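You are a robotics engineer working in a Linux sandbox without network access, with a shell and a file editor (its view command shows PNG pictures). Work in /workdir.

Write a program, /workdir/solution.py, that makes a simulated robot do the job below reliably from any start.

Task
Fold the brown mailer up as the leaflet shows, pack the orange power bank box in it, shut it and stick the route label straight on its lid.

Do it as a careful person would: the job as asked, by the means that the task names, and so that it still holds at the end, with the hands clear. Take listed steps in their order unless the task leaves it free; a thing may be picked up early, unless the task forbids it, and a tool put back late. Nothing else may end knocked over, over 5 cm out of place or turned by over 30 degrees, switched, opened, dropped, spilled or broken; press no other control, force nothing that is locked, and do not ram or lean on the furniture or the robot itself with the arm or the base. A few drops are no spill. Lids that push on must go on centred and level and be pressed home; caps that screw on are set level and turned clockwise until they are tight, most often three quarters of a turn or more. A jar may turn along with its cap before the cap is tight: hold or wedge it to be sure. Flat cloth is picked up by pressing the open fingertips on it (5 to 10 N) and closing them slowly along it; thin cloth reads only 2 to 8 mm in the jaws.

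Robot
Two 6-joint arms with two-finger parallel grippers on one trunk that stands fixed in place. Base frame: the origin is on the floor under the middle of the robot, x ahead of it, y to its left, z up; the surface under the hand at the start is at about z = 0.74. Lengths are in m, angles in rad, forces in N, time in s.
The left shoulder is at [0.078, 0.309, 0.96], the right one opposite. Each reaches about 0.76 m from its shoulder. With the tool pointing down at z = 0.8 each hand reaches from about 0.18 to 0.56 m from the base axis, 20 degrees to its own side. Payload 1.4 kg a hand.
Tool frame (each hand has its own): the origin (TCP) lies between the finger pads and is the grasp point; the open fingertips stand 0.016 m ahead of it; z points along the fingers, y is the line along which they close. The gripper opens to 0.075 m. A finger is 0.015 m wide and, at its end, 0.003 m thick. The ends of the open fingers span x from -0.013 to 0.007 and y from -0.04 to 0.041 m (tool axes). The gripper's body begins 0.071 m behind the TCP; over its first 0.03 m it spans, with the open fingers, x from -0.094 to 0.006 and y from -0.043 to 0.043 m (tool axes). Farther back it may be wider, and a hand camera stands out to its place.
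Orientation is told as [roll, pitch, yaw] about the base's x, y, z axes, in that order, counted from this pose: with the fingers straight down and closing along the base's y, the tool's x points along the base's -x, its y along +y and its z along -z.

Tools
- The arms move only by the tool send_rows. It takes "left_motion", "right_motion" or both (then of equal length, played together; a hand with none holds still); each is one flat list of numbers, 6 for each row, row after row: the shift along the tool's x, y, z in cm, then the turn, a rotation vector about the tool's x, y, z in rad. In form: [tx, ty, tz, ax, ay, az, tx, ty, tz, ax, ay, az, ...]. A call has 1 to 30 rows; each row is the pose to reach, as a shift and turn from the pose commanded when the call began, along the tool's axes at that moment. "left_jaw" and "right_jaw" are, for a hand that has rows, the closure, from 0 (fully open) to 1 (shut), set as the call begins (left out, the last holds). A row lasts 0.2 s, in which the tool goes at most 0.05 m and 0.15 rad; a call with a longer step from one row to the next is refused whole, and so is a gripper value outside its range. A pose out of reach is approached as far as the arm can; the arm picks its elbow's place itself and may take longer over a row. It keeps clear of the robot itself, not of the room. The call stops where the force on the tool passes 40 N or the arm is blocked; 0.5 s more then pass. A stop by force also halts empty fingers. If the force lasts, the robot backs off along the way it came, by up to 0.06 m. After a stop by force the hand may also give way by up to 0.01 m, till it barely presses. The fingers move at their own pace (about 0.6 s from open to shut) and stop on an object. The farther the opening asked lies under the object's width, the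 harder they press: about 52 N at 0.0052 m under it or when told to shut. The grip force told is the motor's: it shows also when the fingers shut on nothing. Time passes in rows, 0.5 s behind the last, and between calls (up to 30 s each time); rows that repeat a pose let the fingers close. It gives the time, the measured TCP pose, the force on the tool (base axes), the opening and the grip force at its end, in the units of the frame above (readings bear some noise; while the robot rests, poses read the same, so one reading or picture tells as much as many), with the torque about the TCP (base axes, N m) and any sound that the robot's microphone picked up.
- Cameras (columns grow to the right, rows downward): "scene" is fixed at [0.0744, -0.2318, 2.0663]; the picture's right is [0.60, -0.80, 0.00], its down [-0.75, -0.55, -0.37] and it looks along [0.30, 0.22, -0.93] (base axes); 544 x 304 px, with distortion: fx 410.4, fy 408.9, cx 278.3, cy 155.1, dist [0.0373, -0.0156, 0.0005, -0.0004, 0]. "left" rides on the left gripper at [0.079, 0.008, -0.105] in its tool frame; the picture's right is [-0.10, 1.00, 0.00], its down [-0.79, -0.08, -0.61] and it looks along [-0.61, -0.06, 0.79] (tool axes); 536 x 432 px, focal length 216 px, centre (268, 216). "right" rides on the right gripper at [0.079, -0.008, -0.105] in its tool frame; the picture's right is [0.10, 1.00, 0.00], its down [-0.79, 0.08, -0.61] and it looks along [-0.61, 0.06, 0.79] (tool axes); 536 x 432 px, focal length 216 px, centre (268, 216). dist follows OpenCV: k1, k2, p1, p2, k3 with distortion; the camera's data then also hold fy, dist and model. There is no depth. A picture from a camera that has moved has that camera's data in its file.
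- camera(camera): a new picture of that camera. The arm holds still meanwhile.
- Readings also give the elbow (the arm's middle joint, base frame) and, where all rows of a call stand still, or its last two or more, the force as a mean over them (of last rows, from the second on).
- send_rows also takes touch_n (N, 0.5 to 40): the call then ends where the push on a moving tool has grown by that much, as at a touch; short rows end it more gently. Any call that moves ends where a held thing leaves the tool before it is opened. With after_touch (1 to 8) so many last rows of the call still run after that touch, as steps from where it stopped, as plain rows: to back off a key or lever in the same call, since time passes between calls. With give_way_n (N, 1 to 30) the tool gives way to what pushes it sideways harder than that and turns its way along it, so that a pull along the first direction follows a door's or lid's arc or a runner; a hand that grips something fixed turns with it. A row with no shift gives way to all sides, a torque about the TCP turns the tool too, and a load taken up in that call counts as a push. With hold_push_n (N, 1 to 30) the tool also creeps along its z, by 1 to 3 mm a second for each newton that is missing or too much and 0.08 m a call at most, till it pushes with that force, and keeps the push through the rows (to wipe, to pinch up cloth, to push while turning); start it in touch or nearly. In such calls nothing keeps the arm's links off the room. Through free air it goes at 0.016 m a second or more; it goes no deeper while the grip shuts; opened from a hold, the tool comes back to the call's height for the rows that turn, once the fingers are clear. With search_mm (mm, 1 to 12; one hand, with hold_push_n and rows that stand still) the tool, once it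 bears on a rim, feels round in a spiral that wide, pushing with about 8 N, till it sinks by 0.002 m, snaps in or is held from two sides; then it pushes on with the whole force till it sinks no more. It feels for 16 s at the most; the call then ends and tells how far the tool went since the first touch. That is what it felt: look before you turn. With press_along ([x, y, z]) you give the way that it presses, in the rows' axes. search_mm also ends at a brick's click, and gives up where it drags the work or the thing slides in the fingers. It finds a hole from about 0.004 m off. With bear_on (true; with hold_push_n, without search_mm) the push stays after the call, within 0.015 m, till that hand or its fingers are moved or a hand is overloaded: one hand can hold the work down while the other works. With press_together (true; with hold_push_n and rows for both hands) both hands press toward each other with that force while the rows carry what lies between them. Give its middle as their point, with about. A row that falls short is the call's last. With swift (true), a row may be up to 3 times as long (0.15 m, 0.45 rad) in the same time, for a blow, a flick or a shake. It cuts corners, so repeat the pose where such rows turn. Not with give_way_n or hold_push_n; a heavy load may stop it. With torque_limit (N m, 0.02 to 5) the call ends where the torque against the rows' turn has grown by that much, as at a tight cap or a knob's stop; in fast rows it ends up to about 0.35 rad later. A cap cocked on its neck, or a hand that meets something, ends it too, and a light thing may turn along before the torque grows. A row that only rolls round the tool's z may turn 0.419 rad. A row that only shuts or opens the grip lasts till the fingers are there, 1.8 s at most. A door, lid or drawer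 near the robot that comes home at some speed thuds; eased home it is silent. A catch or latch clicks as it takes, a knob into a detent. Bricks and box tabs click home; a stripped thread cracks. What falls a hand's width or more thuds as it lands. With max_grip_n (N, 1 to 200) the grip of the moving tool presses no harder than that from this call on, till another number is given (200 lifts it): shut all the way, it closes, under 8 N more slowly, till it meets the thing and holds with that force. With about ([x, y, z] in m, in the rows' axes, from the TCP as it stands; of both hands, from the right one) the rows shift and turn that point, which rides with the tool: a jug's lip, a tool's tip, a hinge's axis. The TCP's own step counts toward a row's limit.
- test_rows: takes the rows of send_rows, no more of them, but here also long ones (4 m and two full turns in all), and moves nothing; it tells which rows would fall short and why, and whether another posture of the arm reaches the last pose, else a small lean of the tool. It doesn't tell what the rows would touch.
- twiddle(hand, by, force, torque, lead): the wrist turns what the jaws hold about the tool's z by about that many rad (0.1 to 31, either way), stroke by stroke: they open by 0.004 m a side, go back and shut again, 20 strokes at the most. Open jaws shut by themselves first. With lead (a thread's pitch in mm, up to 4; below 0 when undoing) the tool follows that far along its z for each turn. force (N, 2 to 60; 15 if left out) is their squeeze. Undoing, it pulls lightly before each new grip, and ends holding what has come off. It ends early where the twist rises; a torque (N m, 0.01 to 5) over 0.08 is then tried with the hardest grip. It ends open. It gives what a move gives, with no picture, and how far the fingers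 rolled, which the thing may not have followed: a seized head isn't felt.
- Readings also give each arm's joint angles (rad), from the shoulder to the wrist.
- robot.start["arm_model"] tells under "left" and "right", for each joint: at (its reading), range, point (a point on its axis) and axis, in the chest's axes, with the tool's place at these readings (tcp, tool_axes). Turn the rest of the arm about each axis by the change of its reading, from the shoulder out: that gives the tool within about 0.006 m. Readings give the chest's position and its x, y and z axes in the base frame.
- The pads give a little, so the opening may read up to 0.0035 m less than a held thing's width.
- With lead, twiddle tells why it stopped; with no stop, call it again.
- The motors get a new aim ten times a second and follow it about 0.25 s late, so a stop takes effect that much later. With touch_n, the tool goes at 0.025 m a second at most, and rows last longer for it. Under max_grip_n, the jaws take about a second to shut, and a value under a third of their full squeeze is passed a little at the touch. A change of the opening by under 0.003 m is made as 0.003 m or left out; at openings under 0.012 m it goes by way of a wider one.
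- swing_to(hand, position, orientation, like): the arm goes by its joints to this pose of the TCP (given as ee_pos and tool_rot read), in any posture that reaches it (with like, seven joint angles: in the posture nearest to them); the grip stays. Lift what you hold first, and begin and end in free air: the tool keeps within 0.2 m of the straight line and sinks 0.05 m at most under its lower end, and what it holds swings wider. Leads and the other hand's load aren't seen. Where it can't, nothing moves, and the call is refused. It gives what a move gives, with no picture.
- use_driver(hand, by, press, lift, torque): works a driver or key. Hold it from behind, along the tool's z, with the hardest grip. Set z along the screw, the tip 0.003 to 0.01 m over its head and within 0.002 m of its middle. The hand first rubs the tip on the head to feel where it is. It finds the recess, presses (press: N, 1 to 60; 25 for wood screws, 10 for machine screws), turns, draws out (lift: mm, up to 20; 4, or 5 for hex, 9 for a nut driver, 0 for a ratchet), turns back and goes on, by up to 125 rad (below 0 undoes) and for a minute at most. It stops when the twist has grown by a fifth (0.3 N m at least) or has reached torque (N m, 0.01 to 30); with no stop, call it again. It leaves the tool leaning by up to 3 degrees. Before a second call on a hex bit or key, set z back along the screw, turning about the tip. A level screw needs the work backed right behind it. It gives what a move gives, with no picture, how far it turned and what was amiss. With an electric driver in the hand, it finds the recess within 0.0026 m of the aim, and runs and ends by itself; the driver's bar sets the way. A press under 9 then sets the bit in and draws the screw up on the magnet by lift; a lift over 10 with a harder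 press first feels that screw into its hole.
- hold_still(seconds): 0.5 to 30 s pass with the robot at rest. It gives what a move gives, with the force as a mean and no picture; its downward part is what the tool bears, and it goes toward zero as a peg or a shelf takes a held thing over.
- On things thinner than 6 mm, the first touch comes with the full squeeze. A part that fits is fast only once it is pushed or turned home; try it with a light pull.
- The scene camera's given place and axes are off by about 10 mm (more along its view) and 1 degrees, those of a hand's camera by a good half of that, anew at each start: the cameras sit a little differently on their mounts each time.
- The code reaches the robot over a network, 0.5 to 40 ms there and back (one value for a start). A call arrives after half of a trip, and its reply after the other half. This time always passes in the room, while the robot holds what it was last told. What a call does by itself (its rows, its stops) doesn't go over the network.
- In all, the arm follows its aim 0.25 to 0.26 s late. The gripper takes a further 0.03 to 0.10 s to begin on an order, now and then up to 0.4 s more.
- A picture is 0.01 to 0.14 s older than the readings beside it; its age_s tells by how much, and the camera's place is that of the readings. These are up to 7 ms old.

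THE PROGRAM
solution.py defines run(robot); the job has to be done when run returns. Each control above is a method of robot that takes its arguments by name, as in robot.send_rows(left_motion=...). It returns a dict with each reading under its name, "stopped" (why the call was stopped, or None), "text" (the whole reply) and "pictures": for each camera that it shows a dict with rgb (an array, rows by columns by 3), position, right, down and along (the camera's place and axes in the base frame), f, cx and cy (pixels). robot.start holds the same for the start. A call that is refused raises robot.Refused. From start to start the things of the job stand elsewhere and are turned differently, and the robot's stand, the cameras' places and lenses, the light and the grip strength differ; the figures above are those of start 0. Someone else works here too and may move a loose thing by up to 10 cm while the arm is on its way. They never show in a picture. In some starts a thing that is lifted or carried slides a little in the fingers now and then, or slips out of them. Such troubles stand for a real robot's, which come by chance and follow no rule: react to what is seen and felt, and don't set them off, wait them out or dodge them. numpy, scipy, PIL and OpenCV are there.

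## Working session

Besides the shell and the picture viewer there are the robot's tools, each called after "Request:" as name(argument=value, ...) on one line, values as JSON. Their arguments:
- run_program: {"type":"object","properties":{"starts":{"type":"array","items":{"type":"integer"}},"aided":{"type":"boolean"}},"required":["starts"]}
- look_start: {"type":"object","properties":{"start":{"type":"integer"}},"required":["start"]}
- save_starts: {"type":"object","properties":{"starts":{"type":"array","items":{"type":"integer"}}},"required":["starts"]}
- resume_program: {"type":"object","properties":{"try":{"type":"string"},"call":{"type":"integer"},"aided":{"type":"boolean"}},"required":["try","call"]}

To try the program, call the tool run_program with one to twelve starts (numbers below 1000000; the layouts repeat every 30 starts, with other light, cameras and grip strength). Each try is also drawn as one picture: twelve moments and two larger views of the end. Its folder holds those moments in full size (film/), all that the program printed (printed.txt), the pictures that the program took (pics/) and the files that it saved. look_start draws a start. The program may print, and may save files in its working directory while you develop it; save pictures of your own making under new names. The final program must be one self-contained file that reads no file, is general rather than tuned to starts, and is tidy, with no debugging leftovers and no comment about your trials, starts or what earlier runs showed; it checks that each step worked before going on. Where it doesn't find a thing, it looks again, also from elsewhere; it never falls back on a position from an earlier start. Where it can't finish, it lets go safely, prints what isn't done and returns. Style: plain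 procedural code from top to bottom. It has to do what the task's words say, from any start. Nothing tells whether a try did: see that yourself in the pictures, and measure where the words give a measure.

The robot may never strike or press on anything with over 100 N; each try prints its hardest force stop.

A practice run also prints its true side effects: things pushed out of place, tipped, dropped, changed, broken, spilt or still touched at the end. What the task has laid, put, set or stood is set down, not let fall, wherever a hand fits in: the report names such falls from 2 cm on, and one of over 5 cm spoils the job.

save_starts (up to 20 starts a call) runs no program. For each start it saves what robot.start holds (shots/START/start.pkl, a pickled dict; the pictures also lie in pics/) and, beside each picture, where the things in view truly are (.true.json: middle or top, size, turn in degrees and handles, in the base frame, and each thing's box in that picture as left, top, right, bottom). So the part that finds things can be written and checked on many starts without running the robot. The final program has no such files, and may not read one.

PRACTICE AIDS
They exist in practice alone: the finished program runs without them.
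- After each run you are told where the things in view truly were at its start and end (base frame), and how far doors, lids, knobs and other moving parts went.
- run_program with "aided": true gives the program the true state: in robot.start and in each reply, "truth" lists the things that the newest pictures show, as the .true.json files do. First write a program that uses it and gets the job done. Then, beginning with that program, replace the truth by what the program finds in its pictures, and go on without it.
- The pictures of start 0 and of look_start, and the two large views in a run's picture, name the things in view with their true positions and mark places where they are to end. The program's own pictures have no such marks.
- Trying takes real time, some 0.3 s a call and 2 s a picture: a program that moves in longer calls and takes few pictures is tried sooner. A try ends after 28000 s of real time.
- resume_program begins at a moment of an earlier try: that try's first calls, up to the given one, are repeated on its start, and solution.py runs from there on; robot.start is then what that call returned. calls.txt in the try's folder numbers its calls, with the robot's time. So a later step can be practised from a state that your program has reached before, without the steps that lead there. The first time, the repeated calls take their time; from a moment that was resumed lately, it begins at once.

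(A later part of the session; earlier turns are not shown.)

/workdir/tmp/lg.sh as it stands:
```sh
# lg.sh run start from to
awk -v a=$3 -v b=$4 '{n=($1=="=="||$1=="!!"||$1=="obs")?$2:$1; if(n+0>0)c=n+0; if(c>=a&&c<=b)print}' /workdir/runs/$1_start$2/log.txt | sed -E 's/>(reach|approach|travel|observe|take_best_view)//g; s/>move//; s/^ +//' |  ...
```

```bash
cd /workdir; for a in "5 520 540" "5 673 690" "50 531 548" "50 609 626" "45 688 703" "45 718 730" "39 660 677"; do set -- $a; echo "--- $1"; bash tmp/lg.sh 097 $1 $2 $3 200 | sed -E 's/pack_and_shut:[0-9]*>//; s/bank\([^)]*\)//; s/g0\/[0-9]+//g; s/shut_lid>?//; s/fold_wing>//' | grep -v "^obs\|park" ; done
```

```text
--- 5
520 wait 
521 fold_wing l(-134,33,122)e(2,1,-1) wi-=88
522 release_tuck r(-20,17,169)e(4,-1,-0)g2/26 li=3 tu=66 box(3,-2,-1)
523 release_tuck>set_jaws r(-21,14,160)e(1,-1,-8)g24/0 
524 release_tuck r(-16,-26,184)e(1,-1,0)g24/0 
525 fold_wing r(-4,-14,191)e(0,1,0)g24/0 
== 528  at (423,106,-72) t=912 cpu=118
plan 24 bearing=165 rise=50 roll=0 bearing=-52 rise=30 roll=-30
530  l(-30,70,106)e(0,-1,0) 
531  r(-17,8,204)e(-2,3,5) 
535  l(-30,71,105)e(0,-0,-0) r(-12,4,185)e(1,-0,2) 
536 drive l(-28,51,104)e(3,2,1) r(-7,-35,139)e(-4,-6,-13) li=7 box(-2,-5,2) 
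537 drive l(-23,51,100)e(2,-0,-1) r(-6,-33,118)e(2,-7,-3) box(-1,-9,3) 
538 drive l(-24,53,93)e(-6,0,-3) r(-8,-13,108)e(5,-3,3) box(-0,-14,3) 
539 drive l(-25,53,93)e(-6,1,-2) r(-10,-5,103)e(7,1,8) 
540 drive l(-24,55,88)e(-10,2,-7) r(-12,5,103)e(6,5,12) box(-2,-6,2) 
--- 5
== 673  at (263,-84,6) t=1153 cpu=129
plan -4 bearing=110 rise=70 roll=2 bearing=-55 rise=45 roll=-9
675  l(-30,64,109)e(1,-2,2) 
676  r(-16,2,198)e(-3,-2,-2) 
680  l(-28,62,110)e(3,0,2) r(-15,-13,180)e(-2,-1,-1) 
681 drive l(-30,44,104)e(1,1,1) r(-14,-33,150)e(-1,-1,-1) li=22 tu=75
682 drive l(-31,37,99)e(-0,2,-1) r(-14,-43,123)e(-1,2,2) li=33 tu=90
683 drive l(-33,28,95)e(-2,1,-0) r(-15,-42,106)e(-2,2,2) li=38 tu=101
684 drive l(-34,26,94)e(-3,0,-0) r(-14,-39,97)e(-1,1,2) li=41 tu=110
685 drive l(-33,25,94)e(-2,0,1) r(-9,-35,89)e(4,2,-2) tu=120
686 drive l(-32,25,94)e(-1,0,1) r(-13,-37,88)e(0,1,-2) tu=118
687 drive l(-33,20,87)e(-2,-1,-1) r(-13,-41,83)e(1,-0,4) li=52
688 drive l(-32,15,81)e(-1,-1,-2) r(-12,-44,69)e(1,0,2) li=61 tu=115
689 drive l(-31,14,78)e(1,1,1) r(-14,-47,65)e(0,-1,-2) li=66 tu=108
690  l(-32,11,72)e(0,4,1) r(-14,-75,87)e(-0,1,-2) li=75 tu=102
--- 50
531 wait 
532 fold_wing l(-133,30,123)e(2,1,0) wi-=91
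533 release_tuck r(-33,12,168)e(2,-3,-1)g2/26 li=7 tu=63
534 release_tuck>set_jaws r(-32,11,162)e(0,-4,-7)g24/0 li=3
535 release_tuck r(-14,-32,181)e(-1,-0,-3)g24/0 
536 fold_wing l(-62,23,264)e(-1,-1,1) 
== 539  at (433,131,-82) t=930 cpu=116
plan 19 bearing=171 rise=51 roll=3 bearing=-40 rise=33 roll=-22
541  l(-37,69,99)e(-1,5,-6) 
542  r(-15,7,205)e(-3,1,5) 
546  l(-33,70,104)e(0,1,-2) r(-11,1,185)e(-2,-2,1) 
547 drive l(-29,51,104)e(5,2,1) r(-5,-37,140)e(-4,-8,-12) li=8 box(-1,-5,1) 
548 drive l(-24,52,99)e(0,2,-2) r(-8,-28,120)e(4,-4,-3) box(-2,-13,4) 
--- 50
== 609  at (304,80,-41) t=1034 cpu=121
plan 16 bearing=141 rise=51 roll=43 bearing=-57 rise=42 roll=103
611  l(-32,69,105)e(-1,1,-0) 
612  r(-18,21,205)e(-4,2,-1) 
616  l(-31,70,106)e(2,1,0) r(-16,9,189)e(-2,1,-4) 
617 drive l(-31,42,105)e(2,1,2) r(-14,-35,149)e(-1,-0,-2) li=20 tu=80
618 drive l(-31,32,99)e(2,0,-1) r(-11,-44,123)e(4,0,2) li=26 tu=96
619 drive l(-31,28,95)e(2,1,0) r(-11,-46,102)e(2,-1,-2) li=35 tu=106
620 drive l(-30,26,95)e(2,-0,1) r(-11,-41,94)e(2,-2,-2) li=38 tu=114 box(-0,-3,2)
621 drive l(-30,24,94)e(1,-2,1) r(-14,-35,94)e(1,1,3) li=41 tu=121 
622 drive l(-29,23,95)e(1,-2,2) r(-14,-35,93)e(2,2,3) 
623 drive l(-30,19,91)e(0,-2,2) r(-14,-38,81)e(2,1,2) li=48
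624 drive l(-30,15,85)e(-0,-3,1) r(-14,-42,67)e(2,1,0) li=58 tu=119
625 drive l(-30,12,80)e(0,-2,1) r(-14,-48,65)e(-1,-1,-1) li=67 tu=112
626  l(-29,10,74)e(3,1,1) r(-15,-75,91)e(1,1,2) li=76 tu=101
--- 45
== 688  at (448,194,-94) t=1171 cpu=99
plan 19 bearing=183 rise=58 roll=19 bearing=-42 rise=33 roll=-11
691  l(-28,69,103)e(-2,0,-2) 
692  r(-12,7,198)e(-1,1,-1) 
696  l(-27,71,106)e(-0,-1,1) r(-8,5,179)e(1,-2,-3) 
697 drive l(-24,49,105)e(2,-1,1) r(-5,-32,143)e(-2,-4,-9) li=10 tu=71 box(-1,-3,1) 
698 drive l(-23,53,101)e(4,-0,0) r(-0,-27,113)e(5,-11,-9) li=8 tu=65 box(-0,-10,3) 
699 drive l(-22,54,94)e(-4,1,-2) r(-3,-10,102)e(8,-8,-3) box(0,-14,3) 
700 drive l(-20,54,92)e(-7,1,-3) r(-3,-2,94)e(8,-7,-2) box(-1,-4,1) 
701 drive l(-20,57,92)e(-6,3,-3) r(-1,9,95)e(12,-7,3) li=3
702 drive l(-18,57,92)e(-5,0,-3) r(-4,4,91)e(8,-5,2) 
703 drive l(-18,57,90)e(-1,0,-1) r(-3,7,84)e(13,-5,5) 
--- 45
719  l(-27,71,105)e(-0,-2,-1) r(-8,6,182)e(2,-3,-1) 
720 drive l(-29,42,103)e(-0,-0,-0) r(-8,-33,146)e(2,-3,-5) li=20 tu=81
721 drive l(-29,35,100)e(1,1,-0) r(-9,-42,125)e(5,-2,3) li=29 tu=92
722 drive l(-29,31,97)e(4,1,1) r(-8,-41,107)e(6,-2,2) li=36 tu=104
723 drive l(-29,26,95)e(1,0,-0) r(-8,-40,95)e(3,-3,-1) li=42 tu=110
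724 drive l(-29,23,93)e(-2,-0,-2) r(-7,-39,87)e(-1,-5,-5) li=47 tu=113
725 drive l(-28,23,96)e(-1,-1,2) r(-11,-39,89)e(-1,-0,-1) li=45 tu=114
726 drive l(-28,23,91)e(3,-0,1) r(-14,-37,86)e(3,3,8) li=48 tu=118
727 drive l(-29,20,85)e(4,1,-1) r(-14,-42,71)e(2,3,5) li=57
728 drive l(-29,19,81)e(5,1,1) r(-14,-47,65)e(-1,2,-2) li=63 tu=108
729  l(-29,15,75)e(9,2,2) r(-14,-79,89)e(-3,2,-0) li=72 tu=103
730  l(-29,15,61)e(13,2,-2) li=91 tu=88
--- 39
== 660  at (303,73,-40) t=1098 cpu=114
plan 22 bearing=139 rise=50 roll=45 bearing=-65 rise=45 roll=105
661  l(-30,67,104)e(-3,-1,-1) 
662  r(-11,10,196)e(1,-1,-2) 
666  l(-31,66,104)e(-3,-1,-0) r(-13,3,180)e(-1,-0,-2) 
667 drive l(-31,39,102)e(-1,0,-0) r(-11,-32,151)e(3,1,0) li=22 tu=76
668 drive l(-30,32,100)e(1,1,1) r(-11,-42,124)e(4,2,3) li=32 tu=90
669 drive l(-32,24,94)e(-2,-0,-1) r(-11,-46,104)e(1,-1,1) li=41 tu=100
670 drive l(-31,23,93)e(-1,0,-0) r(-11,-39,97)e(2,1,2) tu=112
671 drive l(-31,23,93)e(-1,0,0) r(-11,-39,90)e(0,-2,-1) tu=116
672 drive l(-32,22,93)e(-1,0,-0) r(-11,-37,91)e(2,0,1) li=43 tu=118
673 drive l(-31,19,90)e(-0,1,1) r(-11,-38,82)e(3,1,3) li=49
674 drive l(-32,15,83)e(-2,1,-1) r(-14,-45,66)e(-1,0,-0) li=61 tu=114
675 drive l(-31,12,79)e(-1,1,0) r(-14,-50,64)e(-3,-2,-3) li=69 tu=104
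676  l(-31,9,73)e(2,3,-1) r(-12,-76,90)e(1,0,1) li=80 tu=98
677  l(-30,9,65)e(5,6,2) li=91 tu=88
```

```bash
cd /workdir && wc -l src/*.py && cat src/l_lid.py
```

```text
   208 src/a_geometry.py
   184 src/b_arm.py
   343 src/c_motion.py
   334 src/d_vision.py
    94 src/e_room.py
   155 src/f_calibrate.py
   211 src/g_observe.py
   242 src/h_carry.py
   161 src/i_walls.py
   264 src/j_sides.py
   101 src/k_bank.py
   223 src/l_lid.py
   110 src/m_label.py
    61 src/n_run.py
  2691 total
# ---------------------------------------------------------------- the wings, the tuck flap and the lid
# One hand holds the lid by its tuck flap, and so folds that, while the other pushes a wing in.

LID = 99.7
# Shutting: the angles of the lid and the tuck flap, how far up the flap it is pushed, and how hard each of them.
SHUTTING = ((24, 73, 45, 0, 1.5), (36, 86, 44, 0, 2.4), (42, 98, 43, 1, 3.2), (45, 108, 42, 2, 3.9), (46, 115, 42, 2.8, 4.4),
            (47, 115, 42, 2.9, 4.4), (54, 115, 42, 3.3, 4.4), (62, 113, 41, 3.6, 4.3), (70, 108, 28, 3.5, 4))


def aimed(m, hand, p, bearing, rise, roll, push=(0, 0, 0)):
    """A shut fingertip at p. The hand stands toward a bearing in the mailer's frame, and its wrist is rolled so far."""
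    fingers = -rotated(m.box[:3, :3], cos(rise) * (cos(bearing) * X + sin(bearing) * Y) + sin(rise) * Z)
    wrist = p - fingers * (TIP[2] + LINKS[5, 2]) - S.arm[hand].foot[:3, 3]
    return way(p, pointing(fingers, np.cross(np.cross(Z, wrist), fingers), roll), push=push)


def tuck_way(m, along, side, lean, tuck, lid, press=0, height=28):
    """Gripping the tuck flap, with it and the lid at some angles, and pressing the mailer onto the table."""
    grip = way(along * Y + LID * ray(lid) + height * ray(lid + tuck), across(lid + tuck, side, lean),
               push=-press * (cos(lid) * X + 0.6 * sin(lid) * Z))
    return placed(crease_frame(m, 'lid'), [grip])[0]


def beside_tuck(m, along, side, lean, tuck, lid):
    return shifted(tuck_way(m, along, side, lean, tuck, lid, height=58), back=8 + np.abs(lean) / 3)


def tuck_ways(m, slant, lid, tuck, **grip):
    begin = m.folds['tuck'] + 1.2 * slant, m.folds['lid'] - 0.2 * slant
    ways = [beside_tuck(m, **grip, tuck=begin[0], lid=begin[1]), tuck_way(m, **grip, tuck=begin[0], lid=begin[1])]
    for share in np.linspace(0, 1, 6):
        angles = mix(m.folds['tuck'] + slant, tuck, share), mix(m.folds['lid'], lid, share)
        press = np.minimum(min(6.5, 25 * share), 4.6 / np.maximum(0.3, sin(sum(angles))))
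        ways.append(tuck_way(m, **grip, tuck=angles[0], lid=angles[1], press=press))
    return ways


def untuck_ways(m, last, lid, tuck, **grip):
    """Easing the tuck flap back before it is let go; the last time, the lid is pulled up on the way."""
    rest = 0.735 * tuck - 18
    angles = [(85, -3, 4.5), (68, 12, 3.5), (58, 28, 2), (62, 8, 1)] if last else [(rest + 20, lid, 4), (rest, lid, 0)]
    return [tuck_way(m, **grip, tuck=a, lid=b, press=press) for a, b, press in angles] + [
        beside_tuck(m, **grip, tuck=angles[-1][0], lid=angles[-1][1])]


def plan_tuck(m, mark):
    hand, last = OTHER[WORKER[mark]], m.folds['wing' + OPPOSITE[mark]] > 70

    def rooms(slant, **k):
        ways = tuck_ways(m, slant, **k)
        return [ease(hand, ways + untuck_ways(m, last, **k), 10, blocks_of(m, 'front', 'outer')),
                ease(hand, ways[:2], 70, blocks_of(m, 'wing', 'lid', 'tuck')), 60 - 1.3 * np.abs(slant[:, 0]),
                ease(hand, ways[-1:], 3, blocks_of(folded(m, {'lid': -16}), 'wing', 'lid'))]
    return search(rooms, 14, along=(-35, 0, 35), side=[1, -1], lean=(-60, 0, 60), slant=(-20, 5, 38), lid=(-22, -16, -10),
                  tuck=(104, 108, 112) if last else (60, 90, 105))


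def wing_ways(m, mark, bearing_out, rise_out, roll_out, bearing, rise, roll):
    sign, T, begin = SIGN[mark], m.poses['lid'], min(m.folds['wing' + mark], 30)
    root = apply(T, [sign * 76.8, 166, 1.5])

    def toward(angle):
        return T[:3, :3] @ (sign * cos(angle) * X + sin(angle) * Z)

    def at(p, share, push=(0, 0, 0)):
        return aimed(m, WORKER[mark], root + p, 90 - sign * (90 + mix(bearing_out, bearing, share)),
                     mix(rise_out, rise, share), mix(roll_out, roll, share), push)

    return [at(far * toward(begin) + behind * toward(begin - 90), 0) for far, behind in ((85, 24), (38, 20))] + [
        at(35 * toward(angle) + 6 * toward(angle - 90), np.clip((angle - 30) / 110, 0, 1), toward(angle + 90) * angle / 70)
        for angle in [(begin + 40) / 2, *np.linspace(40, 155, 6)]]


def plan_wing(m, mark, holding):
    """`holding` is how the other hand holds the tuck flap."""
    m = folded(m, {name: holding[name] for name in ('lid', 'tuck')})
    around = (blocks_of(m, 'lid', 'tuck', 'outer', 'top', 'front'),
              stance_at(OTHER[WORKER[mark]], tuck_ways(m, **holding)[-1:], 3))
    return search(lambda **k: [ease(WORKER[mark], wing_ways(m, mark, **k), 0, *around) + 4, 35 - abs(k['roll'] - k['roll_out'])[:, 0] / 5],
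                  14, bearing_out=(-25, -5, 8), rise_out=(10, 30, 60), roll_out=(-110, 0, 110),
                  bearing=(0, 20, 50), rise=(0, 20, 50), roll=(-110, 0, 110))


def hold_tuck(hand, holding):
    """Grip the tuck flap, fold it, and lean the lid back by it."""
    park(OTHER[hand])
    ways = approach(hand, lambda m: tuck_ways(m, **holding), 70)
    S.unsure = {'lid': holding['lid'], 'tuck': 55}
    move({hand: ways[:2]}, 60)
    move({hand: ways[2:3]}, 30, {hand: 25})
    grasp(hand, 25, 1, 6)
    move({hand: ways[3:]}, 70)
    S.mailer = folded(S.mailer, {name: holding[name] for name in ('lid', 'tuck')})


def release_tuck(hand, held, last, slant, **holding):
    ways = untuck_ways(held, last, **holding)
    move({hand: ways[:-1]}, 60)
    set_jaws(hand, 24, 200)
    S.arm[hand].busy = False
    move({hand: ways[-1:]})
    return {'tuck': (0.735 * holding['tuck'] - 17, 8), 'lid': (4 if last else -16, 7)}


def fold_wing(mark):
    hand, holder, name = WORKER[mark], OTHER[WORKER[mark]], 'wing' + mark
    holding, last = agreed(plan_tuck(S.mailer, mark)), S.mailer.folds['wing' + OPPOSITE[mark]] > 70
    hold_tuck(holder, holding)
    held, k = S.mailer, agreed(plan_wing(S.mailer, mark, holding))
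    reach(hand, wing_ways(S.mailer, mark, **k), 0)
    observe({'lid': (holding['lid'], 5)}, 7)
    ways = wing_ways(S.mailer, mark, **k)
    S.unsure[name] = 85
    move({hand: ways[:5]}, 70)
    drive({hand: ways[5:] + ways[-1:]}, 10)
    wait(7)
    move({hand: [ways[7], ways[6], shifted(ways[5]), shifted(ways[5], 45 * SIGN[mark] * S.mailer.box[:3, 0])]}, 70)
    observe(release_tuck(holder, held, last, **holding) | {name: (85, 20)}, 5, HANDS)


def open_lid():
    """Bend back a lid that has sprung half open, for another try at shutting it."""
    mark, plan = max(((mark, plan_tuck(S.mailer, mark)) for mark in SIGN), key=lambda choice: choice[1].merit)
    hand, holding = OTHER[WORKER[mark]], agreed(plan)
    hold_tuck(hand, holding)
    wait(8)
    observe(release_tuck(hand, S.mailer, True, **holding) | {'lid': (20, 10)}, 10, HANDS)


def touching(w, normal, off=0):
    """A waypoint in the middle of the card, shifted so that the shut fingertips just meet its face, or keep off it."""
    reach_out = np.abs(normal @ w.R[..., :2]) @ [5, 2.8]
    return way(w.p + (CARD / 2 + off + reach_out[..., None]) * normal, w.R, push=w.push)


def lid_ways(m, bearing, rise, roll):
    """The left fingertip follows the lid down, holds it against the other hand's push, and at last presses it home."""
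    F, begin = crease_frame(m, 'lid'), m.folds['lid']
    steps = [(begin, 43, 0, 16)] + [(max(lid, begin), 43, push, 0 if push else 3) for lid, _, _, push, _ in SHUTTING]
    return [touching(aimed(m, 'left', apply(F, 30 * Y + far * ray(lid)), bearing, rise, roll, push * F[:3, :3] @ ray(lid + 90)),
                     F[:3, :3] @ ray(lid - 90), off) for lid, far, push, off in steps + [(80, 47, 4, 0), (90, 50, 8, -2)]]


def tuck_in_ways(m, bearing, rise, roll):
    """The right fingertip pulls the lid down by its tuck flap, and bends that in till it is past the front wall."""
    F, begin = crease_frame(m, 'lid'), (m.folds['lid'], m.folds['tuck'])
    steps = [(*begin, 45, 0, 18), (*begin, 45, 0, 1)] + [(max(lid, begin[0]), tuck, far, push, 0) for lid, tuck, far, _, push in SHUTTING]
    ways = [touching(aimed(m, 'right', apply(F, 12 * Y + LID * ray(lid) + far * ray(lid + tuck)), bearing, rise, roll,
                           push * F[:3, :3] @ ray(lid + tuck + 90)), F[:3, :3] @ ray(lid + tuck - 90), off)
            for lid, tuck, far, push, off in steps]
    return ways + [shifted(ways[-1], 22 * Z - 30 * m.box[:3, 1])]


def plan_shutting(m):
    stages = [blocks_of(folded(m, {'lid': lid, 'tuck': tuck})) for lid, tuck in
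              ((m.folds['lid'], m.folds['tuck']), SHUTTING[0][:2], SHUTTING[-2][:2], (90, 90))]

    def left_rooms(**k):
        ways = lid_ways(m, **k)
        return [ease('left', ways)] + [ease('left', [ways[i]], 0, blocks) for i, blocks in zip((0, 1, -4, -1), stages)]

    def right_rooms(**k):
        ways, others = tuck_in_ways(m, **k), lid_ways(m, **left.options)
        return [ease('right', ways)] + [ease('right', [ways[i]], 0, blocks, stance_at('left', [others[j]], 0))
                                        for i, j, blocks in zip((1, 2, -3), (0, 1, -4), stages)]

    left = search(left_rooms, bearing=(110, 165, 200), rise=(25, 50, 70), roll=(-110, 0, 110))
    right = search(right_rooms, bearing=(-80, -55, -25), rise=(30, 45, 65), roll=(-110, 0, 110))
    return SimpleNamespace(room=min(left.room, right.room), options=(left.options, right.options))


def shut_lid():
    left, right = agreed(plan_shutting(S.mailer))
    reach('left', lid_ways(S.mailer, **left), 0)
    S.arm['left'].busy = True
    tucking = approach('right', lambda m: tuck_in_ways(m, **right), 0)
    following = lid_ways(S.mailer, **left)
    S.unsure = {'lid': 75, 'tuck': 75}
    move({'left': following[:1], 'right': tucking[:2]}, 50)
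    drive({'left': following[1:-2], 'right': tucking[2:-1]}, 14, 40)
    move({'left': following[-2:-1], 'right': tucking[-1:]}, 40)
    move({'left': following[-1:]}, 30)
    wait(8)
    move({'left': [shifted(following[-1], 55 * Z)]})
    S.arm['left'].busy = False
    S.mailer = folded(S.mailer, sprung({'lid': 90, 'tuck': 90}))
    take_best_view(HANDS, folded(S.mailer, {'lid': 82, 'tuck': 88}), {'lid': 8}, 28)
    observe({'lid': (72, 18), 'tuck': (75, 14)}, 8)
    if S.mailer.folds['lid'] > 80:
        S.fixed |= {'lid': 90.5, 'tuck': 88, 'wing+': 90, 'wing-': 90}


def station_for_lid():
    def plan_wings(m, mark):
        m = folded(m, {'wing+': 90, 'tuck': 48, 'lid': -16}) if mark == '-' else m
        holding = plan_tuck(m, mark)
        return min(holding, plan_wing(m, mark, holding.options), key=lambda plan: plan.room)

    ready = {'wing+': 90, 'wing-': 90, 'tuck': 62, 'lid': 5}
    planners = [lambda m: plan_shutting(folded(m, ready)), lambda m: plan_label(folded(m, {**ready, 'lid': 90, 'tuck': 90}))]
    planners += [functools.partial(plan_wings, mark=mark) for mark in SIGN if S.mailer.folds['wing' + mark] < 70]
    if not S.packed:
        planners.append(lambda m: best_hand(plan_packing, m)[1])
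    return station(S.mailer, np.array([425, 130, -82]), planners)


def work_on_lid():
    if S.mailer.folds['lid'] > 33 and S.packed and S.failed_step != open_lid:
        return attempt(open_lid)
    if not S.packed or S.failed_step or S.last_step == open_lid:
        goal = station_for_lid()
        if goal is not S.mailer.box:
            return attempt(carry_by_side, goal)
    if S.arm['left'].busy:
        return attempt(let_go, 'left', 30, 65)
    if not S.packed:
        return attempt(pack_bank)
    for mark in SIGN:
        if S.mailer.folds['wing' + mark] <= 70:
            return attempt(fold_wing, mark)
    attempt(shut_lid)
```

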